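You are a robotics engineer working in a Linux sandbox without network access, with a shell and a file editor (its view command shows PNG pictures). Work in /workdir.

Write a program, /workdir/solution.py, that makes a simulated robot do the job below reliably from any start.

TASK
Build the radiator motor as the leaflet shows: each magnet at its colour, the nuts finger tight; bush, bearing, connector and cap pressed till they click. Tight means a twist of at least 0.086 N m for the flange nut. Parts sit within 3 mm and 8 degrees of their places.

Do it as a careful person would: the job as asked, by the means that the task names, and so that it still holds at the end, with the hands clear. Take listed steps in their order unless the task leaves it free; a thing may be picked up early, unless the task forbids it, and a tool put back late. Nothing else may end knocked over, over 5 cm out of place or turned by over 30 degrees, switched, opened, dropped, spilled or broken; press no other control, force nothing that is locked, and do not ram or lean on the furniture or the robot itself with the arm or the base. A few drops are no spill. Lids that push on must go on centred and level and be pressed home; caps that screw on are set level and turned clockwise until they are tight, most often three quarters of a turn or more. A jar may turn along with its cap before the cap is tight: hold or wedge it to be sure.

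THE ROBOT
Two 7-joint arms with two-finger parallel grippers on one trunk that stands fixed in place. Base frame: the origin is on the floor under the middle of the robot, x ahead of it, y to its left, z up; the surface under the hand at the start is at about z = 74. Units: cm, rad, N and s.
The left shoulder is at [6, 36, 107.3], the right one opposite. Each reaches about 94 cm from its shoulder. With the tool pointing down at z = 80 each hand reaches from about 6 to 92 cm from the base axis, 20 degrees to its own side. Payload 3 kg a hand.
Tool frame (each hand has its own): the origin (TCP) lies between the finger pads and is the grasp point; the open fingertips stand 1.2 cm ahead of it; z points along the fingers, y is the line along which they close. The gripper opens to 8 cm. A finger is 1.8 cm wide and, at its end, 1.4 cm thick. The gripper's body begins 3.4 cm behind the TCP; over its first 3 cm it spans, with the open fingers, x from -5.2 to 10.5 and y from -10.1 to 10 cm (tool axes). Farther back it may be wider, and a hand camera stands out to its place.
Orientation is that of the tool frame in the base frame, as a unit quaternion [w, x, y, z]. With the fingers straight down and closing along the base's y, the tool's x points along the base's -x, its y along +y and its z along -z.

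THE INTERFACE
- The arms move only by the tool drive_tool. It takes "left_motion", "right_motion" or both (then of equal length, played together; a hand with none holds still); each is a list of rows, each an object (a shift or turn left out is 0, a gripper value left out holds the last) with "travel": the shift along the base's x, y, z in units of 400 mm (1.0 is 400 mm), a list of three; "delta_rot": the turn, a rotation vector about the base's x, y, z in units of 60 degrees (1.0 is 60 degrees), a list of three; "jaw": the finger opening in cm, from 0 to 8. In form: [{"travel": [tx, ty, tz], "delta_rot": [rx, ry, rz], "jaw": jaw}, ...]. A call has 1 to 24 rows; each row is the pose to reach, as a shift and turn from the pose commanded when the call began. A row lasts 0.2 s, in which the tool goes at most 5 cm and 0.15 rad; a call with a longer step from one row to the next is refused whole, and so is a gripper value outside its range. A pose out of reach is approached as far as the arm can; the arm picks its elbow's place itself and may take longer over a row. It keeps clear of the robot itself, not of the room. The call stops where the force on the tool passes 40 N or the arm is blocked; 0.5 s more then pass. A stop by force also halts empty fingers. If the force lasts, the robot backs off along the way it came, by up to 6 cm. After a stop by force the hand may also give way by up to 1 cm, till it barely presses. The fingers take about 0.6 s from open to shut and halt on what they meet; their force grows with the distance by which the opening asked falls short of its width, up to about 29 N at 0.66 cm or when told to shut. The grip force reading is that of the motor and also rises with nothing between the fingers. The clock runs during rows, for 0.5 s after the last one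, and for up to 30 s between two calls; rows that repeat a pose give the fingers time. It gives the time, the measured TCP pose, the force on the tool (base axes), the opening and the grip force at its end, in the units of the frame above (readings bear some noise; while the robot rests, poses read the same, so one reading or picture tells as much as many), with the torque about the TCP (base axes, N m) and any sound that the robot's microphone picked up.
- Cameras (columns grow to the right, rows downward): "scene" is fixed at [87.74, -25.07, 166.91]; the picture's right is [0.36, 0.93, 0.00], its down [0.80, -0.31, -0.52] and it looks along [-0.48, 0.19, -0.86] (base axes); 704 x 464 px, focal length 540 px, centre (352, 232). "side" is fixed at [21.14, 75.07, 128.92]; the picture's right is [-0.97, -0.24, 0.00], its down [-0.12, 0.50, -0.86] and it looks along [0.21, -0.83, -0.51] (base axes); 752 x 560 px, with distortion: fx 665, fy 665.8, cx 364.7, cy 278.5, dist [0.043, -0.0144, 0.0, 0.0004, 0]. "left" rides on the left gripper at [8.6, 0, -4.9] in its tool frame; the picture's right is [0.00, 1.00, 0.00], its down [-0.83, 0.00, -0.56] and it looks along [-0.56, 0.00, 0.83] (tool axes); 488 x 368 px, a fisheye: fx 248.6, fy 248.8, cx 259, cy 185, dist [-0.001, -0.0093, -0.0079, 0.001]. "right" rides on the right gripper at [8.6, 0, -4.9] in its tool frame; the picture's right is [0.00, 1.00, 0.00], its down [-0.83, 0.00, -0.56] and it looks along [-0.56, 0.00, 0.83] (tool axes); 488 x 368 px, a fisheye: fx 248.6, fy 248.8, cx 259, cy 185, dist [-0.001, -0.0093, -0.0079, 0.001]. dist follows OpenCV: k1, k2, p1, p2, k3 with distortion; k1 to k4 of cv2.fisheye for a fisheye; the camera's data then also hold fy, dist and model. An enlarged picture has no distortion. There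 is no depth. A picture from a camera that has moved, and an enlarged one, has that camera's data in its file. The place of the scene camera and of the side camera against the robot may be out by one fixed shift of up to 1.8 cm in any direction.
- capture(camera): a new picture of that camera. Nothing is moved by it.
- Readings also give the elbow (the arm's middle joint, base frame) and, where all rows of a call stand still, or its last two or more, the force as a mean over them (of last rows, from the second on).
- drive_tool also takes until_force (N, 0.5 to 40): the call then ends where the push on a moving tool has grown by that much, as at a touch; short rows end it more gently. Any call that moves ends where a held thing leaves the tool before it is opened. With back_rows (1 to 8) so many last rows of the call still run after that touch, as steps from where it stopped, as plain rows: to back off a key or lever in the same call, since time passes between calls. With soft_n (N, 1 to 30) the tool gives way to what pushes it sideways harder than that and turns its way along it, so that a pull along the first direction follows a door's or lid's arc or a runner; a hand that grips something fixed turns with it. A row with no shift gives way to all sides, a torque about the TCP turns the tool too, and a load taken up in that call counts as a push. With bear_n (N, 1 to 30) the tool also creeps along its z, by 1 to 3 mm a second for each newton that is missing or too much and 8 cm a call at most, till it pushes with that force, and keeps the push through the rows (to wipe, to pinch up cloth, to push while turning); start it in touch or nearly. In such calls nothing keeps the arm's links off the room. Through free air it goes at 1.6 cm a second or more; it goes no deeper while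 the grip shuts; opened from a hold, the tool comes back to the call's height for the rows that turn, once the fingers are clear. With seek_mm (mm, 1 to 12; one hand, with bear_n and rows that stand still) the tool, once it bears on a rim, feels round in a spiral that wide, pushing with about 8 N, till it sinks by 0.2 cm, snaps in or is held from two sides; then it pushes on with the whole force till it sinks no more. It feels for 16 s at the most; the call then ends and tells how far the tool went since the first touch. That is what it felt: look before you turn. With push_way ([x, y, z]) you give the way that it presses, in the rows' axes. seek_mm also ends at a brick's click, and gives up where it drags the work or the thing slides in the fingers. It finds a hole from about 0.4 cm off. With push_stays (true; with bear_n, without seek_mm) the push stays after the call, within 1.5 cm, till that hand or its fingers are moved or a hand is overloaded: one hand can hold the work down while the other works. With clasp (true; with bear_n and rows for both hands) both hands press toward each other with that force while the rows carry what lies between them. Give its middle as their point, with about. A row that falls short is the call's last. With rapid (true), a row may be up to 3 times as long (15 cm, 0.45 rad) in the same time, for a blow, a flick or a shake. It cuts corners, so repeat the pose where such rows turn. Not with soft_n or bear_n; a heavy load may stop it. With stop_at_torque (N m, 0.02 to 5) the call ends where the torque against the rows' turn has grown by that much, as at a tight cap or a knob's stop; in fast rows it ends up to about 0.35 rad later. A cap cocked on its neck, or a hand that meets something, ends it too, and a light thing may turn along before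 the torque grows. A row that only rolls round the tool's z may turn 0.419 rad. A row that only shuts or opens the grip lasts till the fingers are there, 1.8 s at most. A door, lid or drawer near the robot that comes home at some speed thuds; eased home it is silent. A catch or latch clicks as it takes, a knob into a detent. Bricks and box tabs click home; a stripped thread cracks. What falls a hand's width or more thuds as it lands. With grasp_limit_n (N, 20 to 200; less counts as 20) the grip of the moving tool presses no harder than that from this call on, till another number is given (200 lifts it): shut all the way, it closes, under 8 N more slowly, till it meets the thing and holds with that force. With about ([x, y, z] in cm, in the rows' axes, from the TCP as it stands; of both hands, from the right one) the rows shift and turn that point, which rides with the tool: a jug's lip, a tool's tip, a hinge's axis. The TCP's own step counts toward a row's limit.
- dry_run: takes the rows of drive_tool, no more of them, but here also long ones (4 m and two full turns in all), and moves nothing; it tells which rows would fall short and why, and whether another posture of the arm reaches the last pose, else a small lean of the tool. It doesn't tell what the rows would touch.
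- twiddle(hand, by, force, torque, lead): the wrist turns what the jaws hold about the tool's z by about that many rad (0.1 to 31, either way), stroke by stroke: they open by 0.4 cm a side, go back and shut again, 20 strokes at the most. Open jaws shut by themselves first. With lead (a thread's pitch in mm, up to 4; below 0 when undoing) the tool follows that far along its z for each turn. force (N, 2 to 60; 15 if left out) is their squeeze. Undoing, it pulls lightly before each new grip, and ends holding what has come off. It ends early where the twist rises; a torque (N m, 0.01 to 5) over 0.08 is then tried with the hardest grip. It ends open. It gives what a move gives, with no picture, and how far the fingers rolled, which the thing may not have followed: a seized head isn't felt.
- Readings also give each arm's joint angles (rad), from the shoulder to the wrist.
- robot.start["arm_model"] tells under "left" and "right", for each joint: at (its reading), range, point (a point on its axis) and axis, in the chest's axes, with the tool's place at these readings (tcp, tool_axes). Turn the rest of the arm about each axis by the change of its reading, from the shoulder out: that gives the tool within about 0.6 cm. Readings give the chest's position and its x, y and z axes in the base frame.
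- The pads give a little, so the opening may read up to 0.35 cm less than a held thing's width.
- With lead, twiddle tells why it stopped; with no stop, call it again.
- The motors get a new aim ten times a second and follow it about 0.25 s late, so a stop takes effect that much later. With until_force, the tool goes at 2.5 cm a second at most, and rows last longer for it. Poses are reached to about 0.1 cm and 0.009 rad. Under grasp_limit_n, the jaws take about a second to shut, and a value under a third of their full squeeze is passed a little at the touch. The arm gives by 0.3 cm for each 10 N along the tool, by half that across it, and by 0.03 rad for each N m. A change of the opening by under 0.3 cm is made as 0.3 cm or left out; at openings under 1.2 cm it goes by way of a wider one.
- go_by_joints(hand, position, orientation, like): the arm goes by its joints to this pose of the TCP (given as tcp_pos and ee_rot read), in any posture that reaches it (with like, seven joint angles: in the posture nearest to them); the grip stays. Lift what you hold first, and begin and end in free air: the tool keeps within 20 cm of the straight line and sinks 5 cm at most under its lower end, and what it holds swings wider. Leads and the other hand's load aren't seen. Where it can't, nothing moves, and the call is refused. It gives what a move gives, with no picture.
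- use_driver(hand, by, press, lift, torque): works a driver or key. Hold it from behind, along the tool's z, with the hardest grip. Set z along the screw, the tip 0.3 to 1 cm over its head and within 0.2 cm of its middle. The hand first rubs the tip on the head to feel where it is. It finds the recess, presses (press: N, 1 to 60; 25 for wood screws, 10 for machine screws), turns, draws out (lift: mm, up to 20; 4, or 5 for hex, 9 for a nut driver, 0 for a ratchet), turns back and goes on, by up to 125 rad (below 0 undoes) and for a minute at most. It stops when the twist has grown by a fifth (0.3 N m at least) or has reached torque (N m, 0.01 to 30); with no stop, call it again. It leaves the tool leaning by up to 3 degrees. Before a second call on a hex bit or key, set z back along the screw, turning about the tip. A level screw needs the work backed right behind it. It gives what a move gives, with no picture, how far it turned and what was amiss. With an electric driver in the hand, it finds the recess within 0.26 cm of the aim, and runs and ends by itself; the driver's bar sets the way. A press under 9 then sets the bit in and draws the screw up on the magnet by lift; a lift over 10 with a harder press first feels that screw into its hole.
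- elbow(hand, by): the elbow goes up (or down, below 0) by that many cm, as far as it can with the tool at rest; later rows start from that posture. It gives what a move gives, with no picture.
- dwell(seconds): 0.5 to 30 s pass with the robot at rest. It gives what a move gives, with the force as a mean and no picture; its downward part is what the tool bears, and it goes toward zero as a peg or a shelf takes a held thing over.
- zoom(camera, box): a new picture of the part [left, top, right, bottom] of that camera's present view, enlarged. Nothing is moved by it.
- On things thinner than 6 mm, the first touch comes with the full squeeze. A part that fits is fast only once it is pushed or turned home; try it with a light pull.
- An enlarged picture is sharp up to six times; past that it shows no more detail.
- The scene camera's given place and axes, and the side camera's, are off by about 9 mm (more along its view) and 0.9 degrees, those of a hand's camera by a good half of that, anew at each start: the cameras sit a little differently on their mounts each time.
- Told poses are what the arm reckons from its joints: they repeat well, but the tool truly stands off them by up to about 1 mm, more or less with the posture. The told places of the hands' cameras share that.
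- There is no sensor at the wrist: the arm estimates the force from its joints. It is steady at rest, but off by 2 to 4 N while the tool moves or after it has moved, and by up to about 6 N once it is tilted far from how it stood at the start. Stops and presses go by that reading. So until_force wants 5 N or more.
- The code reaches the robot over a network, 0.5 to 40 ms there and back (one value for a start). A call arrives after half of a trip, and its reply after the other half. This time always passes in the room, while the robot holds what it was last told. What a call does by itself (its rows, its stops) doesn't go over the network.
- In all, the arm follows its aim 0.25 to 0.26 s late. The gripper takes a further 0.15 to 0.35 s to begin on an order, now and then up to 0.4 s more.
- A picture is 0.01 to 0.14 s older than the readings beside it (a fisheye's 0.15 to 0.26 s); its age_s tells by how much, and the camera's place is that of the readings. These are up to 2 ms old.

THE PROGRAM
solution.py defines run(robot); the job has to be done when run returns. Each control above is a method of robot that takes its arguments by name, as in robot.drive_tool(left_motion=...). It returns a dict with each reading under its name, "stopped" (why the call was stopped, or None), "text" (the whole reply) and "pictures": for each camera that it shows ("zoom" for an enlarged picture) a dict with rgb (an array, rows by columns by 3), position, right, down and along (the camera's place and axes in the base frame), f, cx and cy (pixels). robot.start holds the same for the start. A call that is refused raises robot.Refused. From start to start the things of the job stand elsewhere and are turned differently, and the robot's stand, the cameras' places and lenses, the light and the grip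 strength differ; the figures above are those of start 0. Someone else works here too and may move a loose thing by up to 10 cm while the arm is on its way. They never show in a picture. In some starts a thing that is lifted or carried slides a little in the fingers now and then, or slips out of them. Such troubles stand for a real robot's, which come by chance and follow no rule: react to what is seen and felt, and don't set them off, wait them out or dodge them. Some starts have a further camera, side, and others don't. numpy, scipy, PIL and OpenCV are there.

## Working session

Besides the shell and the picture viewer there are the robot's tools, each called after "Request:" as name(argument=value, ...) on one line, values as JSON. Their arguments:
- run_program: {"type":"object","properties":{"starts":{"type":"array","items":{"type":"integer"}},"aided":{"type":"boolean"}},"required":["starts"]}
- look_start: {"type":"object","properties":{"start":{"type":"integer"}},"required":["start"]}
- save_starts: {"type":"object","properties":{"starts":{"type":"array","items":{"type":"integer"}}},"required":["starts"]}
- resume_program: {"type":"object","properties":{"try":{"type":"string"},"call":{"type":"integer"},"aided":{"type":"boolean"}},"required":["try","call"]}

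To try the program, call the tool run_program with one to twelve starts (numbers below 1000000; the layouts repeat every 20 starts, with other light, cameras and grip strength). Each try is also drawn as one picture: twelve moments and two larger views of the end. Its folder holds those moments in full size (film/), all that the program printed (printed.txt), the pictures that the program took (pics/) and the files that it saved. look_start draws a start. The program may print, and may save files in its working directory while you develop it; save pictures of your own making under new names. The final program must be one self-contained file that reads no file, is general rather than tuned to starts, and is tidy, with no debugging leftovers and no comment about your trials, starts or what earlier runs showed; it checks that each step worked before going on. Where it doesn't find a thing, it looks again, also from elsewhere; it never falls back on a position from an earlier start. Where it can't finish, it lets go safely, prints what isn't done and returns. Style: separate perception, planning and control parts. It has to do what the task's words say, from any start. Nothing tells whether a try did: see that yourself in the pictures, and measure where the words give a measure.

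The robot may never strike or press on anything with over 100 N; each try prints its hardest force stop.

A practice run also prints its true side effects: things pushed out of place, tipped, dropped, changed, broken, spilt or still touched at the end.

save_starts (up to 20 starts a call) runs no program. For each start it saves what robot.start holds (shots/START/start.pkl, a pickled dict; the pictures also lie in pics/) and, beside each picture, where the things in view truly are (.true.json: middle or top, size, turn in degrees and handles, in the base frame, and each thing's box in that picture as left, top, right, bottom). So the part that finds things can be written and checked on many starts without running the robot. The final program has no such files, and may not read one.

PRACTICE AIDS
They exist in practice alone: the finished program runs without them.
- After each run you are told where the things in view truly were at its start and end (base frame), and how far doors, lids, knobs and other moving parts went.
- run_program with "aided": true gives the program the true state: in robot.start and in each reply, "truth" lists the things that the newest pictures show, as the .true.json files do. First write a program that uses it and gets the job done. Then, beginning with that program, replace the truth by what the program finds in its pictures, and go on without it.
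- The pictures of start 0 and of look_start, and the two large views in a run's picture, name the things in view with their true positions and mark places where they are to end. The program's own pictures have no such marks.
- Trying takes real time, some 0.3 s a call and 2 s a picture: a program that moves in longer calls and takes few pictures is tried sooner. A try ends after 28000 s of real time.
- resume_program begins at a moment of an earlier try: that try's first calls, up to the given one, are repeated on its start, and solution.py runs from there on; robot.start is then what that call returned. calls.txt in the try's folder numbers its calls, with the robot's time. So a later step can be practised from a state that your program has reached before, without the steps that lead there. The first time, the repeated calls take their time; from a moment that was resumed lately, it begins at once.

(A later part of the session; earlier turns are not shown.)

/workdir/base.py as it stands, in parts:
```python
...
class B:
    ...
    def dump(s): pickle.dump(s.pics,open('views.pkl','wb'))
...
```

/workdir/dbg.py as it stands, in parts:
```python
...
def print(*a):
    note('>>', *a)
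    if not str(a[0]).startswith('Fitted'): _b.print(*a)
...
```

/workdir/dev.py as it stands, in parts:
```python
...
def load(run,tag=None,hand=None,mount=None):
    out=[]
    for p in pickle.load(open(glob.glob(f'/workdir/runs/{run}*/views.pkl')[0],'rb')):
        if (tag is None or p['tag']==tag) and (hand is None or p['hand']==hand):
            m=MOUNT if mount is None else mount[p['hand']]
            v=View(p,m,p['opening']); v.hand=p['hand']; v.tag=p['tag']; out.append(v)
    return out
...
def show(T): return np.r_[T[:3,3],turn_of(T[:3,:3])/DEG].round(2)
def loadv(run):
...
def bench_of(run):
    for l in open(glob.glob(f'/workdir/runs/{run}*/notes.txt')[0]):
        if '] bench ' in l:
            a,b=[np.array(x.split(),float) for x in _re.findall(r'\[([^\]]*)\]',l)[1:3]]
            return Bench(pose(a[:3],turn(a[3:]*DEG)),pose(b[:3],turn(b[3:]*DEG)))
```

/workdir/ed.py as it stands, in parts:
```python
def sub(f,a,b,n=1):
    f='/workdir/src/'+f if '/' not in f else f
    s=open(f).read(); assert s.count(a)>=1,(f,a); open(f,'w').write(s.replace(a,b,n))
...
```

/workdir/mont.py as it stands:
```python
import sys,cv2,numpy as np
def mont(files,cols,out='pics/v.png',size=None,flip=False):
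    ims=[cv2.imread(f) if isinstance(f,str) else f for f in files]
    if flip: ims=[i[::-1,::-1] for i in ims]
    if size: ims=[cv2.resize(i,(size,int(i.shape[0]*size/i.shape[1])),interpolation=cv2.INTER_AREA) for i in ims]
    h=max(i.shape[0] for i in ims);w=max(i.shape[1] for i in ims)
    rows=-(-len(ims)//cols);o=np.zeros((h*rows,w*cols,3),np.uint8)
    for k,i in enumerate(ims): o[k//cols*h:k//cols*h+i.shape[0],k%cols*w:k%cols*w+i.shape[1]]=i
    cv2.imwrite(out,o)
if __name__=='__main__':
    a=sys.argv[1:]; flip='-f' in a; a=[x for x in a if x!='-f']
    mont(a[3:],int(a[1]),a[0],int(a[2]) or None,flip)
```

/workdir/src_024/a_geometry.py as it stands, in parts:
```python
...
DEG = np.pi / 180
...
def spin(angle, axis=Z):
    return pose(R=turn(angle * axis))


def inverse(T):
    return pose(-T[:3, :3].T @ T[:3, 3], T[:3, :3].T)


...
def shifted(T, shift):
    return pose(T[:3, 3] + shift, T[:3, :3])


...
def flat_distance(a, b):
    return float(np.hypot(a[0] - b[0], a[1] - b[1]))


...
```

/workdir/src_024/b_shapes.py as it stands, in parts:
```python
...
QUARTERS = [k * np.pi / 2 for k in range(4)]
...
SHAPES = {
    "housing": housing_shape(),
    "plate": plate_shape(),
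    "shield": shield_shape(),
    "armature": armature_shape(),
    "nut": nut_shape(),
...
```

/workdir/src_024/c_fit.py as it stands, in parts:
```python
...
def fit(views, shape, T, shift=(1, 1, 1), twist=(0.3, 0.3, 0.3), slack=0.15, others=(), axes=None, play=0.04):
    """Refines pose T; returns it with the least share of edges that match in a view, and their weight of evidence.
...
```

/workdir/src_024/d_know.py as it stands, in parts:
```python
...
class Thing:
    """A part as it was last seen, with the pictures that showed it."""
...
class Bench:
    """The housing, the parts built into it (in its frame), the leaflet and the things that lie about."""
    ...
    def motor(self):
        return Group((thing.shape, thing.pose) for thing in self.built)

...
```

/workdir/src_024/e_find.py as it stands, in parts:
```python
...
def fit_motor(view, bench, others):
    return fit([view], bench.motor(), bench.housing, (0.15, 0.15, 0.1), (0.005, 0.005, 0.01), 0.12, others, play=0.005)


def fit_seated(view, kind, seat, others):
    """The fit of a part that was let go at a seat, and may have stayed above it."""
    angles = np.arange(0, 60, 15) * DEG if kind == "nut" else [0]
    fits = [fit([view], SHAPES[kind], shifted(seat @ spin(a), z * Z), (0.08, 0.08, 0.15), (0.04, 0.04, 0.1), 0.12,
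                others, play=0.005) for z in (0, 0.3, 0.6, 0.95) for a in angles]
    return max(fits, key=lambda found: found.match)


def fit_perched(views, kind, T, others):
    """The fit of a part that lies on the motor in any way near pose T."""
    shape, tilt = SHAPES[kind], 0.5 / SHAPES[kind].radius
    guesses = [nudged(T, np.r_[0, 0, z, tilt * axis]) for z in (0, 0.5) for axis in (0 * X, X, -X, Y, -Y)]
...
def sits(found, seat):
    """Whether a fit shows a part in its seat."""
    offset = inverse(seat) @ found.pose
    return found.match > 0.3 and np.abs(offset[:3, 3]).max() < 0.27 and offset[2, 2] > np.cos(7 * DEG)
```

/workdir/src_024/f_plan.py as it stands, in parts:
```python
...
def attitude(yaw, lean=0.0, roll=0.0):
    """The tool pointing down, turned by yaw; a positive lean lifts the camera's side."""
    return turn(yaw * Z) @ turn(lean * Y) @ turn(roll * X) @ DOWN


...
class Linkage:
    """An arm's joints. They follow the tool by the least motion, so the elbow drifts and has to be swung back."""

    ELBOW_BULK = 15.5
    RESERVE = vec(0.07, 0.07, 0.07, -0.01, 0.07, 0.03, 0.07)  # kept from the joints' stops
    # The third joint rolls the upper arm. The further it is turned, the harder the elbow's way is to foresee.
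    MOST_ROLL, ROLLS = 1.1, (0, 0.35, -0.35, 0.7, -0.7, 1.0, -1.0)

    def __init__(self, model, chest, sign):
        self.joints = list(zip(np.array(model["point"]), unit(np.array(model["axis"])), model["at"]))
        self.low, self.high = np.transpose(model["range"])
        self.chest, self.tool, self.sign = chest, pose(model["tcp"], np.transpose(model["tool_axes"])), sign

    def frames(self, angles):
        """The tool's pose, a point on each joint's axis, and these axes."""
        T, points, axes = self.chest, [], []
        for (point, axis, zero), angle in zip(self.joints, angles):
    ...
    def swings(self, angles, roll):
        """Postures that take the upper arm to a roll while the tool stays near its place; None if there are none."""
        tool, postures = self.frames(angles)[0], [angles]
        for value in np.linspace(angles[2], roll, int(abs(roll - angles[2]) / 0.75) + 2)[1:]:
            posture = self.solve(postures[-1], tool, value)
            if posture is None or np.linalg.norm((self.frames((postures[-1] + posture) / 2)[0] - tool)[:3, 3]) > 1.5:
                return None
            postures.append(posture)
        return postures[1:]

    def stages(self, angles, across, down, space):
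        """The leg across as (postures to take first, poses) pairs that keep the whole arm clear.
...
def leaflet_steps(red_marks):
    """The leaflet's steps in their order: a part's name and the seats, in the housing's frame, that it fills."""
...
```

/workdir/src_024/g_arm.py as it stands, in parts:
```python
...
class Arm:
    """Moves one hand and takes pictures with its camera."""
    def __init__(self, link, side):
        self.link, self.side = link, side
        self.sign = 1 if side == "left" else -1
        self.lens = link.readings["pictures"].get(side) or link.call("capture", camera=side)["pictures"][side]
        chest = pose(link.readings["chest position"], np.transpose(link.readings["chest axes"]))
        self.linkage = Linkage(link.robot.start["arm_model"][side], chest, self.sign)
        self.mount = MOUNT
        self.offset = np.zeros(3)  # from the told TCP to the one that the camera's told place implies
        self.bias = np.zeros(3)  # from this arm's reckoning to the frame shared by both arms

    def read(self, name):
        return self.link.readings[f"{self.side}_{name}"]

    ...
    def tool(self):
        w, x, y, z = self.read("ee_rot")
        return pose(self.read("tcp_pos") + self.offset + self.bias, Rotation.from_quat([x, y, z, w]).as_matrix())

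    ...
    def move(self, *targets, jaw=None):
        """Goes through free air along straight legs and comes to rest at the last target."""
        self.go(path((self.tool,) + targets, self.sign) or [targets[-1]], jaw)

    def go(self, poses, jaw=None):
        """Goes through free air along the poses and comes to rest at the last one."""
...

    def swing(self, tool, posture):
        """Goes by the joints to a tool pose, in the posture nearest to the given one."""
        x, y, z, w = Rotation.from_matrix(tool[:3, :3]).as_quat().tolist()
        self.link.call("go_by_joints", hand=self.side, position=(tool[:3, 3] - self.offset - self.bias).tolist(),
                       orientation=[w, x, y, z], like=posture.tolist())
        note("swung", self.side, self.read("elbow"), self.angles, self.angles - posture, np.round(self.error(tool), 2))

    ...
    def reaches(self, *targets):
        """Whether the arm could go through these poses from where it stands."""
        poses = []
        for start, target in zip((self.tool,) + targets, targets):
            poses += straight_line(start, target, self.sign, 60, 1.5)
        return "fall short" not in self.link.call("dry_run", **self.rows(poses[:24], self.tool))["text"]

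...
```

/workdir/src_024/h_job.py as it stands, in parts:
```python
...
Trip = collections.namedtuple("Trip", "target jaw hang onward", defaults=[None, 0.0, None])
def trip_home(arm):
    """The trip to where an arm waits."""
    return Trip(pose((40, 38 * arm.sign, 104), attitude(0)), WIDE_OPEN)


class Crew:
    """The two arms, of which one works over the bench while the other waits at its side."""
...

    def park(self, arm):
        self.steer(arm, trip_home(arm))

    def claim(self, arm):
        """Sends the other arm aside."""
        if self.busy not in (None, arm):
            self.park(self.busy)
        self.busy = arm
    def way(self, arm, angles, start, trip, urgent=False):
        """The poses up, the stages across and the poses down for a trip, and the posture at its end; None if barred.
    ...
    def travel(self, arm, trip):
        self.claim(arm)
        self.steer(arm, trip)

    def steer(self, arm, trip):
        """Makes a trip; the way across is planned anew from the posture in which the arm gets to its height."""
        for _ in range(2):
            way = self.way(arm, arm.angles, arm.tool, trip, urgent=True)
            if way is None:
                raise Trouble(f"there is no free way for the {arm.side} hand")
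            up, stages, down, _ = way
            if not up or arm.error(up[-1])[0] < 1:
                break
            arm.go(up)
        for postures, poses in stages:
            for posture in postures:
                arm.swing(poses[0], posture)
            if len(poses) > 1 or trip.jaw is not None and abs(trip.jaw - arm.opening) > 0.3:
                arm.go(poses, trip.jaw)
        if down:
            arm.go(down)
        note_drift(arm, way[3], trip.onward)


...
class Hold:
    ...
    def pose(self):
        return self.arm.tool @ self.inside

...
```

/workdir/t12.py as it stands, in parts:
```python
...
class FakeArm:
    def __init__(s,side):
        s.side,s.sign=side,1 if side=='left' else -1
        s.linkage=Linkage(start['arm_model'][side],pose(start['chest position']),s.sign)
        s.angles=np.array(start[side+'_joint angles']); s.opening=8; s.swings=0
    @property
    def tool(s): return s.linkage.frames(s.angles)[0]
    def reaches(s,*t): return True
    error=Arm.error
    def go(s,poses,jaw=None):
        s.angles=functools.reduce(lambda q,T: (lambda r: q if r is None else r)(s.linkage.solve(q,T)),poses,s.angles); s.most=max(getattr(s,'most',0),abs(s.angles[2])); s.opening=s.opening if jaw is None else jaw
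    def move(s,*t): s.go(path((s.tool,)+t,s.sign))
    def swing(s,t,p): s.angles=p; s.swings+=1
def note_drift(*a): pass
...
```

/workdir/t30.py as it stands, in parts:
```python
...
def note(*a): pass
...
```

View /workdir/pics/v1.png

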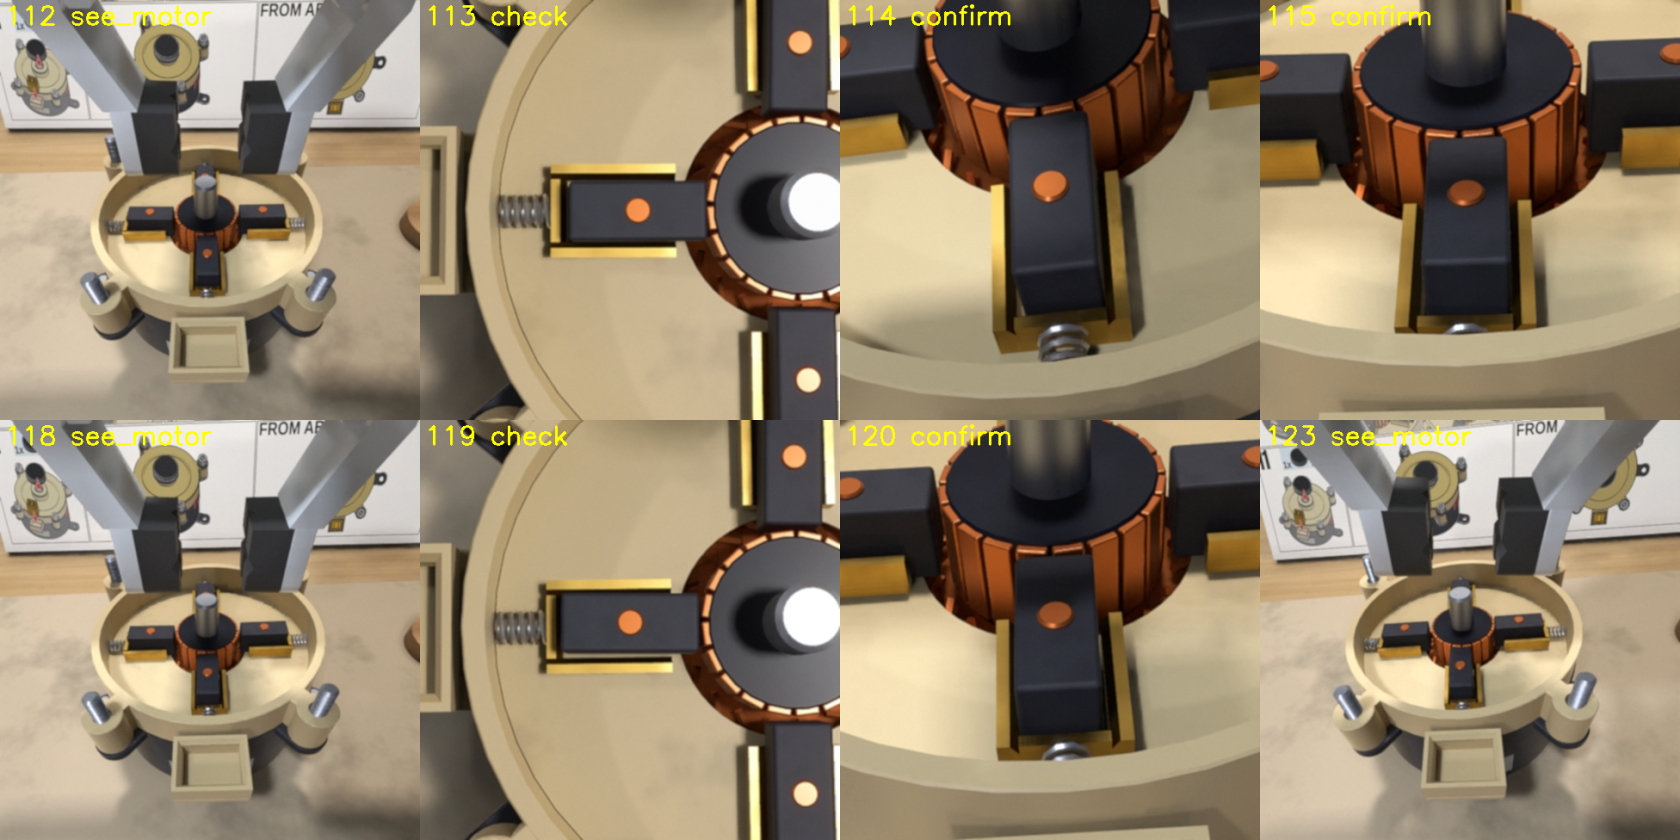

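View /workdir/pics/v.png

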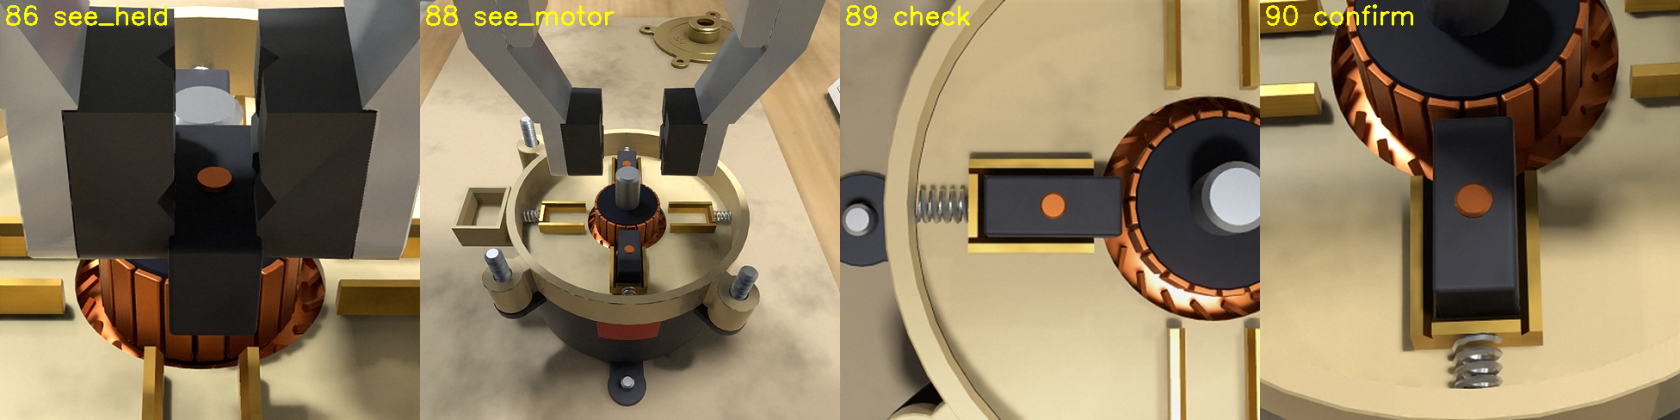

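```bash
cd /workdir && sed -n 1,139p src/b_shapes.py; sed -n 1,234p src/c_fit.py
```

```text
# =============================================================================
# Shapes: the parts, with z up and the origin under their middle as they are built in
# =============================================================================

STUD_ANGLES = [a * DEG for a in (140, -50, -140, 50)]
STUD_RADIUS = 5.97
STUDS = [STUD_RADIUS * bearing(a) for a in STUD_ANGLES]
QUARTERS = [k * np.pi / 2 for k in range(4)]
FLOOR, LEDGE, RIM, STUD_TOP = 0.36, 1.13, 4.39, 7.14
MAGNET_CENTRE, BRUSH_CENTRE, SOCKET = 4.45, 2.55, -6.255
TIP = 1.23


def bevelled(inner, outer, height, inner_bevel, outer_bevel):
    bevel = max(inner_bevel, outer_bevel)
    return [ring(inner, outer, 0, height - bevel),
            ring(inner and inner + inner_bevel, outer - outer_bevel, height - bevel, height)]


def outline(half_x, half_y, z, centre=0.0):
    corners = [(centre + i * half_x, j * half_y, z) for i, j in ((-1, -1), (1, -1), (1, 1), (-1, 1))]
    return [segment(corners[k - 1], corners[k]) for k in range(4)]


def housing_shape():
    solids = [ring(4.83, 5.09, 0.28, RIM), ring(1.11, 1.375, FLOOR, 0.8), ring(4.17, 4.84, FLOOR, LEDGE),
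              plain(ring(0, 4.85, 0, FLOOR))]
    for a, stud in zip(STUD_ANGLES, STUDS):
        solids += [ring(0, 0.294, RIM, STUD_TOP - 0.04, stud[:2]),
                   ring(0, 0.79, RIM - 0.33, RIM - 0.01, stud[:2], (a - np.pi / 2, a + np.pi / 2)),
                   plain(block((5, STUD_RADIUS + 0.01), (-0.79, 0.79), (RIM - 0.33, RIM - 0.01), a))]
    for a in QUARTERS:
        solids.append(plain(block((4.2, 4.8), (-0.45, 0.45), (LEDGE, 3.9), a + np.pi / 4)))
    for side in (1, -1):
        solids += [ring(0, 0.88, 0.2, 0.27, (0, side * 6.2)), ring(0, 0.27, 0.27, 0.85, (0, side * 6.2)),
                   plain(block((5, 6.2), (-0.88, 0.88), (0, 0.27), side * np.pi / 2))]
    marks = [segment(4.83 * bearing(a + d) + (RIM + 0.01) * Z, 5.09 * bearing(a + d) + (RIM + 0.01) * Z)
             for a in QUARTERS for d in (-0.246, 0.246)]
    return Shape(solids, marks, 0.14)


def plate_shape():
    solids = [ring(4.7, 5.04, 0, 1.59), ring(1.78, 4.71, 0, 0.29), block((-7.24, -5.27), (-1.29, 1.29), (0, 1.19))]
    for a, stud in zip(STUD_ANGLES, STUDS):
        solids += [ring(0.335, 0.735, 0, 1.59, stud[:2]), plain(block((4.9, 5.4), (-0.35, 0.35), (0, 1.59), a))]
    for a in QUARTERS:
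        solids += [block((1.84, 3.82), (0.59, 0.72), (0.29, 0.8), a),
                   block((1.84, 3.82), (-0.72, -0.59), (0.29, 0.8), a),
                   block((3.7, 3.82), (-0.59, 0.59), (0.29, 0.8), a)]
    return Shape(solids, outline(0.835, 1.14, 1.19, SOCKET), 0.14)


def shield_shape():
    solids = [ring(0.875, 5.05, 0.17, 0.25), ring(0.875, 1.61, 0.25, 1.57), plain(ring(0.9, 5.0, 0, 0.2))]
    for a, stud in zip(STUD_ANGLES, STUDS):
        solids += [ring(0.335, 0.82, 0.17, 0.25, stud[:2]), plain(block((4.9, 5.5), (-0.55, 0.55), (0, 0.25), a))]
    return Shape(solids, spacing=0.14)


def armature_shape():
    return Shape([ring(0, 3.97, 1.45, 3.43), plain(ring(0, 2.0, 3.43, 3.95)), plain(ring(0, 0.5, 0, 1.45)),
                  ring(0, 1.365, 4.0, 5.38), ring(0, 1.3, 5.38, 5.43),
                  ring(0, 0.497, 5.43, 6.91), ring(0, 0.42, 6.91, 7.0)], spacing=0.1)


def connector_shape():
    return Shape([block((-0.69, 0.69), (-0.985, 0.985), (0, 2.6))],
                 outline(0.69, 0.985, 2.0) + outline(0.495, 0.75, 2.6), 0.07)


def nut_shape():
    corners = [(0.7 * bearing(k * np.pi / 3))[:2] for k in range(6)]
    return Shape([prism(corners, 0.11, 0.89), ring(0, 0.78, 0, 0.11)], [arc(0.33, 0.89), arc(0.33, 0)], 0.05)


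SHAPES = {
    "housing": housing_shape(),
    "plate": plate_shape(),
    "shield": shield_shape(),
    "armature": armature_shape(),
    "nut": nut_shape(),
    "magnet": Shape([ring(4.2, 4.71, 0, 2.88, (-MAGNET_CENTRE, 0), (-0.62, 0.62))]),
    "brush": Shape([block((-1.01, 1.01), (-0.44, 0.44), (0, 1.04)), ring(0, 0.195, 1.04, 1.1)], spacing=0.05),
    "connector": connector_shape(),
    "bush": Shape(bevelled(0.51, 0.995, 1.0, 0.13, 0.07), spacing=0.06),
    "spacer": Shape(bevelled(0.52, 0.85, 0.6, 0.06, 0.04), spacing=0.05),
    "bearing": Shape(bevelled(0.51, 1.295, 0.8, 0.05, 0.06), [arc(0.72, 0.8), arc(1.06, 0.8)], 0.08),
    "cap": Shape(bevelled(0, 2.0, 1.0, 0, 0.11), [arc(1.62, 0)], 0.08),
    "stand": Shape([ring(0.65, 2.4, 0, 1.1)]),
}
REVERSIBLE = ("bush", "spacer", "bearing", "magnet")


def fingers(opening):
    """The two fingers in the tool frame."""
    return finger_shape(round(opening, 1))


@functools.lru_cache(None)
def finger_shape(opening):
    steps = (((0, 1.4), (-0.55, TIP)), ((0.3, 2.0), (-1.3, -0.55)), ((0.7, 2.65), (-3.4, -1.3)))
    return Shape([block((-0.9, 0.9), sorted(side * (opening / 2 + y) for y in ys), zs)
                  for side in (1, -1) for ys, zs in steps], spacing=0.3)


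HAND = Shape([block((-1.95, 1.95), (-10.3, 10.3), (-6, -3.4)), block((-2.6, 2.6), (-10.5, 10.5), (-13, -6.01)),
              block((-5.4, -2.61), (-1.9, 1.9), (-8.1, -4.3)), block((2.61, 7.5), (-0.7, 0.7), (-10, -6.6)),
              block((7.7, 10.6), (-1.5, 1.5), (-8, -5.6)), block((9.2, 10.0), (-1.5, 1.5), (-5.59, -4.8)),
              ring(0, 5, -24, -13.01)], spacing=0.8)
PALM = Shape(HAND.solids[:1], spacing=0.8)
# The left (1) and right (-1) wrist, from their centres: x towards the tool's axis, z against the tool's z.
WRIST = {sign: Shape([block((-6, 13.5), (-6, 6), (-5.5, 8.5)),
                      block((-6, 5.5), sorted((sign * -6.01, sign * -13)), (-5.5, 8.5))], spacing=1.2)
         for sign in (1, -1)}

# The work place, in the housing's frame; the leaflet and its stand, from the middle of its foot.
MAT_X, MAT_Y, MAT_HEIGHT = (-17.0, 12.0), (-35.5, 35.5), 0.9
LABEL_X, LABEL_HALF = (-16.1, -14.55), 6.5
TABLE_HEIGHT, TABLE_FRONT, TABLE_RIGHT = 74.0, -23.5, -60.0
MAT = Shape([block(MAT_X, MAT_Y, (-MAT_HEIGHT - 1, 0))], spacing=0.4)
TABLE = Shape([block((TABLE_FRONT, 50), (TABLE_RIGHT, 80), (-9, -MAT_HEIGHT))], spacing=3)
CLOTH = Shape([prism([(6, 52), (9.5, 46), (15, 43.5), (30, 45), (32, 72), (9, 72), (6, 60)], -1, 9)], spacing=1.5)
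WALL = Shape([block((-90, 50), (-110, -62), (-1, 100))], spacing=20)
LEAFLET_WIDTH, LEAFLET_LENGTH, LEAFLET_SLOPE = 42.0, 29.7, 60 * DEG


def leaflet_shape():
    top = LEAFLET_LENGTH * bearing(LEAFLET_SLOPE)[[0, 2, 1]]
    solid = Solid([turn(-LEAFLET_SLOPE * Y) @ Z, X, Y, -Y, Z, -Z],
                  [0, 18, LEAFLET_WIDTH / 2, LEAFLET_WIDTH / 2, top[2], 0.5])
    side = LEAFLET_WIDTH / 2 * Y
    solid.curves = [segment(-side, side), segment(side, side + top), segment(-side, top - side),
                    segment(top - side, top + side)]
    return Shape([solid], spacing=0.5)


LEAFLET = leaflet_shape()

# =============================================================================
# Perception: pictures and the fitting of shapes to their edges
# =============================================================================

CAMERA_LEAN = np.arctan2(0.5626, 0.8267)
MOUNT = pose((8.6, 0, -4.9), turn(-CAMERA_LEAN * Y) @ turn(np.pi / 2 * Z))


def told_camera(picture):
    axes = np.stack([picture["right"], picture["down"], picture["along"]], 1)
    return pose(picture["position"], Rotation.from_matrix(axes).as_matrix())


class View:
    """An enlarged picture of a hand camera, with the pose of the tool that carried it."""

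    def __init__(self, picture, mount, opening, bias=(0, 0, 0)):
        self.rgb = np.asarray(picture["rgb"], np.float32)
        self.f, self.centre = picture["f"], vec(picture["cx"], picture["cy"]) - 0.5
        self.size = vec(*self.rgb.shape[1::-1])
        self.tool = shifted(told_camera(picture) @ inverse(MOUNT), bias)
        self.opening = opening
        self.set_mount(mount)
        self._slopes, self._maps = None, {}

    def set_mount(self, mount):
        self.camera = self.tool @ mount
        self.eye = self.camera[:3, 3]

    def pixels(self, local):
        return local[..., :2] / np.maximum(local[..., 2:], 1e-3) * self.f + self.centre

    def project(self, points):
        return self.pixels(apply(inverse(self.camera), points))

    def ray(self, pixels):
        xy = (np.asarray(pixels, float) - self.centre) / self.f
        return unit(np.concatenate([xy, np.ones_like(xy[..., :1])], -1) @ self.camera[:3, :3].T)

    def on_level(self, pixels, z):
        rays = self.ray(pixels)
        return self.eye + rays * (z - self.eye[2]) / rays[..., 2:]

    def scale(self, point):
        """Pixels per cm at a point."""
        return self.f / max(apply(inverse(self.camera), point)[2], 1.0)

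    def within(self, pixels, border=2):
        return ((pixels >= border) & (pixels <= self.size - 1 - border)).all(-1)

    def colours(self, points):
        return sample(self.rgb, self.project(points)[None])[0]

    @property
    def slopes(self):
        """Colour gradients along columns and rows, relative to the local brightness."""
        if self._slopes is None:
            smooth = cv2.GaussianBlur(self.rgb, (0, 0), 1.0)
            level = cv2.GaussianBlur(smooth.mean(2), (0, 0), 5)[..., None] + 30
            self._slopes = [cv2.Sobel(smooth, -1, dx, 1 - dx) / (8 * level) for dx in (1, 0)]
        return self._slopes

    def edge_maps(self, shrink):
        """How much of an edge there is in each of eight directions, in a picture so many times smaller."""
        if shrink not in self._maps:
            size, maps = tuple(int(round(s / shrink)) for s in self.size), []
            for a in np.arange(8, dtype=np.float32) * np.float32(np.pi / 8):
                strength = saturated(edge_strength(*self.slopes, np.cos(a), np.sin(a))[1])
                strength = cv2.dilate(strength, np.ones((2 * int(shrink / 2) + 1,) * 2, np.uint8))
                small = cv2.GaussianBlur(cv2.resize(strength, size, interpolation=cv2.INTER_AREA), (0, 0), 0.7)
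                maps.append(small - 0.7 * cv2.blur(small, (13, 13)))
            self._maps[shrink] = np.stack(maps)
        return self._maps[shrink]


def sample(image, pixels):
    pixels = pixels.astype(np.float32)
    return cv2.remap(image, pixels[..., 0], pixels[..., 1], cv2.INTER_LINEAR)


def edge_strength(gx, gy, nx, ny):
    across = np.linalg.norm(gx * nx + gy * ny, axis=-1)
    along = np.linalg.norm(gy * nx - gx * ny, axis=-1)
    return across, np.maximum(across - 1.5 * along, 0)


def saturated(strength):
    return strength ** 2 / (strength ** 2 + 0.022 ** 2)


def visible_edges(shape, T, view, others=()):
    """Edge points of the shape that the view shows: in shape axes, as pixels, and their pixel normals."""
    points, tangents = shape.edges(apply(inverse(T), view.eye))
    relative = inverse(view.camera) @ T
    local = apply(relative, points)
    pixels = view.pixels(local)
    step = view.pixels(local + 0.01 * tangents @ relative[:3, :3].T) - pixels
    length = np.linalg.norm(step, axis=1) * local[:, 2] / (0.01 * view.f)
    keep = np.flatnonzero(view.within(pixels, 3) & (local[:, 2] > 1) & (length > 0.3))
    for other, place in [(shape, T), (fingers(view.opening), view.tool), (PALM, view.tool), *others]:
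        if len(keep):
            back = inverse(place)
            keep = keep[~other.hides(apply(back @ T, points[keep]), apply(back, view.eye))]
    return points[keep], pixels[keep], unit(step[keep][:, ::-1] * (1, -1))


def edge_candidates(view, pixels, normals, reach):
    """Offsets and strengths of the picture's edges on the normal through each pixel."""
    steps = np.arange(-reach - 1, reach + 2)
    where = pixels[:, None] + steps[None, :, None] * normals[:, None]
    gx, gy = (sample(g, where) for g in view.slopes)
    across, clean = edge_strength(gx, gy, normals[:, None, :1], normals[:, None, 1:])
    before, at, after = across[:, :-2], across[:, 1:-1], across[:, 2:]
    strength = np.where((at > before) & (at >= after), saturated(clean[:, 1:-1]), 0)
    offsets = steps[1:-1] + np.clip(0.5 * (after - before) / (2 * at - before - after + 1e-9), -0.5, 0.5)
    best = np.argsort(-strength * np.exp(-0.5 * (offsets / reach) ** 2), axis=1)[:, :5]
    return np.take_along_axis(offsets, best, 1), np.take_along_axis(strength, best, 1)


def align(views, shape, place, x, spread, slack, others=(), mounted=None):
    """Moves parameters x until the shape at place(x, k) lies on the edges of view k, for all views.

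    spread says how far each parameter is expected to be from zero and slack how far (cm) the
    edges may be off to begin with; mounted(x), if given, is the camera mount to fit as well.
    """
    x = np.array(x, float)
    prior = np.diag(1 / np.square(spread))

    def relative(k, x):
        return inverse(views[k].tool @ mounted(x) if mounted else views[k].camera) @ place(x, k)

    for stage in (slack, max(slack / 3, 0.03), 0.02):
        rates, offsets, strengths, scales = [], [], [], []
        for k, view in enumerate(views):
            if mounted:
                view.set_mount(mounted(x))
            T = place(x, k)
            points, pixels, normals = visible_edges(shape, T, view, others)
            if not len(points):
                continue
            scale = view.scale(apply(T, shape.middle))
            found = edge_candidates(view, pixels, normals, int(max(4, 2 * stage * scale)))
            moved = [view.pixels(apply(relative(k, x + 1e-4 * e), points)) for e in np.eye(len(x))]
            rates.append(np.stack([((m - pixels) * normals).sum(1) for m in moved], 1) / 1e-4)
            offsets.append(found[0])
            strengths.append(found[1])
            scales.append(np.full(len(points), scale))
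        if not rates:
            break
        rates, offsets, strengths, scales = map(np.concatenate, (rates, offsets, strengths, scales))
        step = np.zeros(len(x))
        for width in np.geomspace(stage, stage / 3, 8):
            sigma = np.maximum(width * scales, 0.9)
            gap = offsets - (rates @ step)[:, None]
            weight = strengths * np.exp(-0.5 * (gap / sigma[:, None]) ** 2)
            total = weight.sum(1)
            aim = (weight * offsets).sum(1) / (total + 1e-9)
            weighted = rates * (total / (total + 0.2) / (2 * sigma) ** 2)[:, None]
            step = np.linalg.solve(weighted.T @ rates + prior, weighted.T @ aim - prior @ x)
        x += step
    return x


def edge_hits(view, shape, T, others=()):
    """How well the view confirms each of the shape's visible edge points, from 0 to 1."""
    points, pixels, normals = visible_edges(shape, T, view, others)
    if not len(points):
        return np.zeros(0)
    sigma = max(1.0, 0.022 * view.scale(apply(T, shape.middle)))
    offsets, strengths = edge_candidates(view, pixels, normals, int(3 * sigma) + 1)
    return (strengths * np.exp(-0.5 * (offsets / sigma) ** 2)).max(1)


def edge_match(hits):
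    return float(hits.sum() / (len(hits) + 5))


Fit = collections.namedtuple("Fit", "pose match evidence")


def fit(views, shape, T, shift=(1, 1, 1), twist=(0.3, 0.3, 0.3), slack=0.15, others=(), axes=None, play=0.04):
    """Refines pose T; returns it with the least share of edges that match in a view, and their weight of evidence.

    shift and twist give the expected error along and about the axes. Each view may be off by play
    across its line of sight, as the arm's reckoning is, and by more along it.
    """
    axes = np.eye(3) if axes is None else axes
    centre = pose(shape.middle)
    sights = [apply(T, shape.middle) - view.eye for view in views]
    frames = [turn_between(Z, sight) for sight in sights]
    spread = np.r_[shift, twist, np.ravel([(play, play, 0.015 * np.linalg.norm(s) / shape.radius) for s in sights])]
    free = np.flatnonzero(spread)

    def place(x, k=None):
        full = np.zeros(len(spread))
        full[free] = x
        error = 0 if k is None else frames[k] @ full[6 + 3 * k:9 + 3 * k]
        return nudged(T @ centre, np.r_[axes @ full[:3] + error, axes @ full[3:6]]) @ inverse(centre)

    x = align(views, shape, place, np.zeros(len(free)), spread[free], slack, others)
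    hits = [edge_hits(view, shape, place(x, k), others) for k, view in enumerate(views)]
    return Fit(place(x), min(edge_match(h) for h in hits), sum((h - 0.3).sum() for h in hits))


def search(view, shape, guesses, reach, others=(), grain=0.05):
    """Slides each guessed pose level by up to reach; returns (score, pose) pairs, best first."""
    scale = view.scale(apply(guesses[0], shape.middle))
    shrink = max(1.0, round(2 * grain * scale) / 2)
    maps = view.edge_maps(shrink)
    factor = view.size / maps.shape[:0:-1]
    radius = int(reach * scale / shrink) + 1
    maps = np.pad(maps, [(0, 0)] + [(radius + 1, radius + 1)] * 2)
    windows = np.lib.stride_tricks.sliding_window_view(maps, (2 * radius + 1,) * 2, (1, 2))
    found = []
    for T in guesses:
        _, pixels, normals = visible_edges(shape, T, view, others)
        if len(pixels) < 8:
            continue
        pick = slice(None, None, len(pixels) // 260 + 1)
        cells = np.round((pixels[pick] + 0.5) / factor - 0.5).astype(int) + 1
        bins = np.round(np.arctan2(normals[pick, 1], normals[pick, 0]) / (np.pi / 8)).astype(int) % 8
        scores = windows[bins, cells[:, 1], cells[:, 0]].mean(0)
        row, column = np.unravel_index(scores.argmax(), scores.shape)
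        middle = apply(T, shape.middle)
        target = view.on_level(view.project(middle) + (vec(column, row) - radius) * factor, middle[2])
        found.append((float(scores.max()), shifted(T, target - middle)))
    return ranked(found)


def best_fit(views, shape, guesses, reach, others=(), grain=0.05, tries=3, **options):
    """The best of the fits that start from the most promising guesses."""
    starts = [T for _, T in search(views[0], shape, guesses, reach, others, grain)[:tries]] or guesses[:1]
    return max((fit(views, shape, T, others=others, **options) for T in starts), key=lambda found: found.match)
```

```bash
cd /workdir && export OMP_NUM_THREADS=1 && sed -n '/^def loadv/,/^def /p' dev.py | head -20; cat > t38.py <<'P'
# cache the views in which seated parts were checked
from dev import *
import re
out=[]
for d in sorted(glob.glob('runs/02[2-5]_*')):
    run=d[5:]; b=bench_of(run)
    if b is None: continue
    V=loadv(run); steps=leaflet_steps(QUARTERS[:2]); last=None
    allseats={n:(steps[1][1]+steps[2][1] if 'magnet' in n else s) for n,s in steps}
    for l in open(d+'/notes.txt'):
        m=re.match(r'\[\d+ v(\d+)\] (CHECK2?) ((?:red |blue )?\w+)',l)
        if m and m[2]=='CHECK':
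            v=V[int(m[1])]; name=m[3]
            seat=min(allseats[name],key=lambda s: flat_distance((b.housing@s)[:3,3],v.tool[:3,3])); last=(name,seat)
            v._slopes=None; v._maps={}
            out.append(dict(run=run,i=int(m[1]),name=name,seat=seat,H=b.housing,LF=b.leaflet,built=[(t.name,t.pose) for t in b.built],second=None))
        elif m: out[-1]['second']=int(m[1])
        if '>> Fitted' in l: b.built.append(Thing(*last))
    del V
pickle.dump(out,open('cache/checks.pkl','wb')); print(len(out))
P
python3 t38.py
```

```text
def loadv(run):
    out=[]
    with open(glob.glob(f'/workdir/runs/{run}*/views.pks')[0],'rb') as f:
        while True:
            try: p=pickle.load(f)
            except EOFError: break
            if p['rgb'].ndim<3: p['rgb']=cv2.imdecode(p['rgb'],1)
            v=View(p,p['mount'],p['opening'],p['bias']); v.bias=p["bias"]; v.hand=p["hand"]; v.tag=p["tag"]; v.point=p['point']; v.call=p['call']; v.truth=p.get('truth'); out.append(v)
    return out
def loadc(s,run='016'):
463
```

```bash
cd /workdir && export OMP_NUM_THREADS=1 && cat > t39.py <<'P'
from dev import *
C=pickle.load(open('cache/checks.pkl','rb')); part=int(sys.argv[1]); res=[]
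runs=sorted({c['run'] for c in C})[part::2]
for run in runs:
    V=loadv(run)
    for c in C:
        if c['run']!=run: continue
        v=V[c['i']]; b=Bench(c['H'],c['LF']); b.built=[Thing(*t) for t in c['built']]; kind=c['name'].split()[-1]; sh=SHAPES[kind]
        f=fit_motor(v,b,[(sh,b.housing@c['seat'])]); H=f.pose if f.match>0.25 else b.housing; others=[(b.motor(),H)]
        row=dict(run=run,i=c['i'],kind=kind)
        for dz in (0,0.45):
            seat=shifted(H@c['seat'],-dz*Z); oth=[(b.motor(),shifted(H,-dz*Z))] if kind=='brush' and 0 else others
            free=fit_seated(v,kind,seat,oth)
            angles=np.arange(0,60,15)*DEG if kind=='nut' else [0]
            snug=max((fit([v],sh,seat@spin(a),(0.08,0.08,0.03),(0.01,0.01,0.1),0.12,oth,play=0.005) for a in angles),key=lambda f:f.match)
            row[dz]=(show(inverse(seat)@free.pose),free.match,free.evidence,sits(free,seat),show(inverse(seat)@snug.pose),snug.match,snug.evidence,sits(snug,seat))
        res.append(row); v._slopes=None; v._maps={}
    del V
pickle.dump(res,open(f'/tmp/chk{part}.pkl','wb'))
P
grep -n "def show" dev.py; (python3 t39.py 0 & python3 t39.py 1; wait); python3 - <<'P'
import pickle,numpy as np,collections
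np.set_printoptions(precision=2,suppress=True,linewidth=200)
R=pickle.load(open('/tmp/chk0.pkl','rb'))+pickle.load(open('/tmp/chk1.pkl','rb'))
for kind in sorted({r['kind'] for r in R}):
    rs=[r for r in R if r['kind']==kind]
    for dz in (0,0.45):
        ratio=np.array([r[dz][5]/r[dz][1] for r in rs]); ok=np.array([r[dz][7] for r in rs])
        print(kind,len(rs),'dz',dz,'free sits',sum(r[dz][3] for r in rs),'snug sits',ok.sum(),'ratio pct',np.percentile(ratio,[0,5,50,95,100]), 'accepted at .85/.9:',[(int(((ratio>t)&ok).sum())) for t in (.85,.9)])
for r in R:
    if not r[0][3]: print(r['run'],r['i'],r[0])
P
```

```text
83:def show(T): return np.r_[T[:3,3],turn_of(T[:3,:3])/DEG].round(2)
armature 23 dz 0 free sits 23 snug sits 23 ratio pct [0.99 0.99 1.   1.   1.02] accepted at .85/.9: [23, 23]
armature 23 dz 0.45 free sits 0 snug sits 21 ratio pct [0.45 0.46 0.54 0.65 0.66] accepted at .85/.9: [0, 0]
bearing 23 dz 0 free sits 23 snug sits 23 ratio pct [0.99 0.99 1.   1.   1.  ] accepted at .85/.9: [23, 23]
bearing 23 dz 0.45 free sits 0 snug sits 23 ratio pct [0.4  0.45 0.51 0.54 0.67] accepted at .85/.9: [0, 0]
brush 98 dz 0 free sits 92 snug sits 98 ratio pct [0.81 0.86 0.98 1.03 1.11] accepted at .85/.9: [95, 90]
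brush 98 dz 0.45 free sits 0 snug sits 98 ratio pct [0.52 0.53 0.65 0.82 0.91] accepted at .85/.9: [3, 1]
bush 24 dz 0 free sits 24 snug sits 24 ratio pct [0.97 0.98 1.01 1.05 1.07] accepted at .85/.9: [24, 24]
bush 24 dz 0.45 free sits 0 snug sits 23 ratio pct [0.5  0.53 0.59 0.64 0.65] accepted at .85/.9: [0, 0]
cap 21 dz 0 free sits 21 snug sits 21 ratio pct [0.99 1.   1.   1.   1.  ] accepted at .85/.9: [21, 21]
cap 21 dz 0.45 free sits 0 snug sits 3 ratio pct [0.29 0.3  0.4  0.48 0.49] accepted at .85/.9: [0, 0]
connector 21 dz 0 free sits 21 snug sits 21 ratio pct [0.95 0.95 0.99 1.   1.01] accepted at .85/.9: [21, 21]
connector 21 dz 0.45 free sits 0 snug sits 21 ratio pct [0.49 0.49 0.76 1.   1.01] accepted at .85/.9: [6, 6]
magnet 95 dz 0 free sits 95 snug sits 95 ratio pct [0.97 0.98 1.   1.   1.01] accepted at .85/.9: [95, 95]
magnet 95 dz 0.45 free sits 0 snug sits 76 ratio pct [0.56 0.82 0.88 0.91 0.92] accepted at .85/.9: [56, 17]
nut 89 dz 0 free sits 89 snug sits 89 ratio pct [0.88 0.94 0.99 1.02 1.09] accepted at .85/.9: [89, 87]
nut 89 dz 0.45 free sits 1 snug sits 80 ratio pct [0.4  0.48 0.63 0.99 1.14] accepted at .85/.9: [7, 6]
plate 23 dz 0 free sits 23 snug sits 23 ratio pct [1. 1. 1. 1. 1.] accepted at .85/.9: [23, 23]
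plate 23 dz 0.45 free sits 0 snug sits 22 ratio pct [0.45 0.46 0.51 0.57 0.58] accepted at .85/.9: [0, 0]
shield 23 dz 0 free sits 23 snug sits 23 ratio pct [0.99 0.99 1.   1.01 1.05] accepted at .85/.9: [23, 23]
shield 23 dz 0.45 free sits 0 snug sits 23 ratio pct [0.47 0.48 0.57 0.67 0.68] accepted at .85/.9: [0, 0]
spacer 23 dz 0 free sits 23 snug sits 23 ratio pct [0.97 0.98 0.99 1.   1.  ] accepted at .85/.9: [23, 23]
spacer 23 dz 0.45 free sits 0 snug sits 23 ratio pct [0.56 0.57 0.62 0.71 0.72] accepted at .85/.9: [0, 0]
023_start108 126 (array([ 0.  , -0.13,  0.06, -7.18, -1.74, -1.03]), 0.5864250049932375, np.float64(61.64925104857987), np.False_, array([ 0.  ,  0.02,  0.  ,  0.02, -0.1 , -1.05]), 0.4847926817401788, np.float64(40.86084121065807), np.True_)
022_start106 120 (array([ 0.12, -0.04,  0.31,  0.03,  0.39, -3.59]), 0.6779738303889412, np.float64(103.55293420501414), np.False_, array([-0.06, -0.05,  0.03,  0.24,  0.1 , -2.57]), 0.6759143024619302, np.float64(93.22308980071097), np.True_)
024_start141 110 (array([ 0.19, -0.11,  0.49, -3.05, -1.94,  0.49]), 0.6541297626460612, np.float64(97.11503591443652), np.False_, array([-0.06, -0.04,  0.01, -0.17,  0.23,  0.62]), 0.682188921154446, np.float64(76.02683962511696), np.True_)
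025_start133 112 (array([0.07, 0.01, 0.34, 0.07, 3.75, 4.53]), 0.6142606191518569, np.float64(80.06515478796423), np.False_, array([-0.04,  0.02,  0.02, -0.09, -0.12,  4.12]), 0.6020452958509929, np.float64(73.38678041253633), np.True_)
025_start133 118 (array([ 0.05, -0.11,  0.32, -3.25,  5.11, -0.75]), 0.7559678939905065, np.float64(99.07712931396838), np.False_, array([-0.01, -0.05,  0.02, -0.09,  0.02, -1.57]), 0.6975097418359776, np.float64(87.36210423657114), np.True_)
025_start138 88 (array([ 0.11, -0.12,  0.2 , -7.58, -0.49,  1.27]), 0.6488259378940243, np.float64(85.21822509456584), np.False_, array([-0.03,  0.04,  0.01,  0.21, -0.12,  2.33]), 0.61662279535739, np.float64(76.85622529505882), np.True_)
```

```bash
cd /workdir && export OMP_NUM_THREADS=1 && python3 - <<'P'
from ed import *
sub('src/e_find.py','''                others, play=0.005) for z in (0, 0.3, 0.6, 0.95) for a in angles]
    return max(fits, key=lambda found: found.match)
''','''                others, play=0.005) for z in (0, 0.3, 0.6, 0.95) for a in angles]
    found = max(fits, key=lambda found: found.match)
    if kind == "brush":  # its holder hides so much of it that a free fit has to be clearly better to count
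        snug = fit([view], SHAPES[kind], seat, (0.08, 0.08, 0.03), (0.01, 0.01, 0.1), 0.12, others, play=0.005)
        return snug if snug.match > 0.85 * found.match else found
    return found
''')
sub('src/h_job.py','''    def park(self, arm):
        self.steer(arm, trip_home(arm))
''','''    def park(self, arm):
        """Takes an empty hand to where it waits; if the way is barred, it first goes back the way that it came."""
        if arm.trail and self.way(arm, arm.angles, arm.tool, trip_home(arm), urgent=True) is None:
            note("retrace", arm.side, arm.angles)
            arm.retrace()
        self.steer(arm, trip_home(arm))
''')
sub('src/h_job.py','''        if down:
            arm.go(down)
        note_drift''','''        if down:
            arm.go(down)
        arm.trail = stages[-1][1] + down
        note_drift''')
sub('src/g_arm.py','''        self.bias = np.zeros(3)  # from this arm's reckoning to the frame shared by both arms
''','''        self.bias = np.zeros(3)  # from this arm's reckoning to the frame shared by both arms
        self.trail = []  # the poses along which the last trip ended
''')
sub('src/g_arm.py','''    def swing(self, tool, posture):
''','''    def retrace(self):
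        """Goes back along the trail, from its present height on."""
        height, poses, self.trail = self.tool[2, 3], self.trail[::-1], []
        self.go(list(itertools.dropwhile(lambda T: T[2, 3] < height - 0.2, poses)) or poses[-1:])

    def swing(self, tool, posture):
''')
P
cat > t40.py <<'P'
# the stuck posture of a set-down, reached with a swing that does not come off
exec(open('t12.py').read().split('for s in map(int')[0])
b=bench_of('025_start133'); crew=Crew.__new__(Crew); crew.arms=[FakeArm('left'),FakeArm('right')]; crew.bench=b; crew.busy=a=crew.arms[1]
a.angles=np.array([0.469, 0.379, -0.244, 2.59, 0.271, 0.853, -0.037]); a.opening=1.4
sd=pose((40.14,-31.24,76.8),attitude(90*DEG,-32*DEG)); trip=Trip(shifted(sd,1.5*Z),None,0.3,sd)
print('reaches',crew.reaches(a,trip,back=True))
crew.travel(a,trip); a.move(sd); a.move(a.tool@pose(-3.5*Z)); print(a.angles,a.swings)
crew.park(a); print(a.angles,a.tool[:3,3],a.swings)
P
python3 - <<'P'
from ed import *
sub('t12.py',"s.opening=8; s.swings=0","s.opening=8; s.swings=0; s.trail=[]")
sub('t12.py',"    error=Arm.error\n","    error=Arm.error; retrace=Arm.retrace\n")
sub('t12.py',"def swing(s,t,p): s.angles=p; s.swings+=1","def swing(s,t,p): s.angles=s.angles if abs(s.angles[1])<0.05 and abs(p[1])<0.05 else p; s.swings+=1")
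P
python3 t40.py; python3 - <<'P'
from ed import *
sub('src/f_plan.py','''        tool, postures = self.frames(angles)[0], [angles]
        for value in''','''        if abs(angles[1]) < self.LEAST_SLANT:
            return None
        tool, postures = self.frames(angles)[0], [angles]
        for value in''')
sub('src/f_plan.py','''    MOST_ROLL, ROLLS = 1.1, (0, 0.35, -0.35, 0.7, -0.7, 1.0, -1.0)
''','''    MOST_ROLL, ROLLS = 1.1, (0, 0.35, -0.35, 0.7, -0.7, 1.0, -1.0)
    LEAST_SLANT = 0.07  # of the second joint; with less, the first and third are in line and the robot makes no swing
''')
P
python3 t40.py
```

```text
reaches True
[ 0.489  0.205 -0.516  2.723  1.26   0.699 -2.766] 1
[-0.231 -0.633  0.169  2.745  0.116  1.026 -0.155] [ 39.995 -37.998 104.003] 1
reaches True
[ 0.041  0.176 -0.079  2.731  1.192  0.621 -2.73 ] 2
[-0.477 -0.675  0.407  2.738  0.288  1.056 -0.297] [ 39.994 -38.001 104.003] 2Traceback (most recent call last):
  File "<stdin>", line 2, in <module>
  File "/workdir/ed.py", line 3, in sub
    s=open(f).read(); assert s.count(a)>=1,(f,a); open(f,'w').write(s.replace(a,b,n))
      ~~~~^^^
FileNotFoundError: [Errno 2] No such file or directory: '/workdir/src/t12.py'
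```

```bash
cd /workdir && export OMP_NUM_THREADS=1 && python3 - <<'P'
s=open('t12.py').read()
s=s.replace("s.opening=8; s.swings=0","s.opening=8; s.swings=0; s.trail=[]").replace("    error=Arm.error\n","    error=Arm.error; retrace=Arm.retrace\n").replace("def swing(s,t,p): s.angles=p; s.swings+=1","def swing(s,t,p): s.angles=s.angles if abs(s.angles[1])<0.05 and abs(p[1])<0.05 else p; s.swings+=1")
open('t12.py','w').write(s)
P
python3 t40.py; echo '--- old rule'; sed 's/^b=bench_of/Linkage.LEAST_SLANT=0; b=bench_of/' t40.py > /tmp/t40b.py; cp /tmp/t40b.py t40b.py; python3 t40b.py; rm t40b.py
```

```text
reaches True
[ 0.041  0.176 -0.079  2.731  1.192  0.621 -2.73 ] 2
[-0.477 -0.675  0.407  2.738  0.288  1.056 -0.297] [ 39.994 -38.001 104.003] 2
--- old rule
reaches True
[ 1.029  0.365 -1.033  2.709  1.39   0.89  -2.821] 1
[-0.051 -0.625 -0.008  2.747 -0.006  1.02  -0.054] [ 39.995 -37.995 104.003] 1
```

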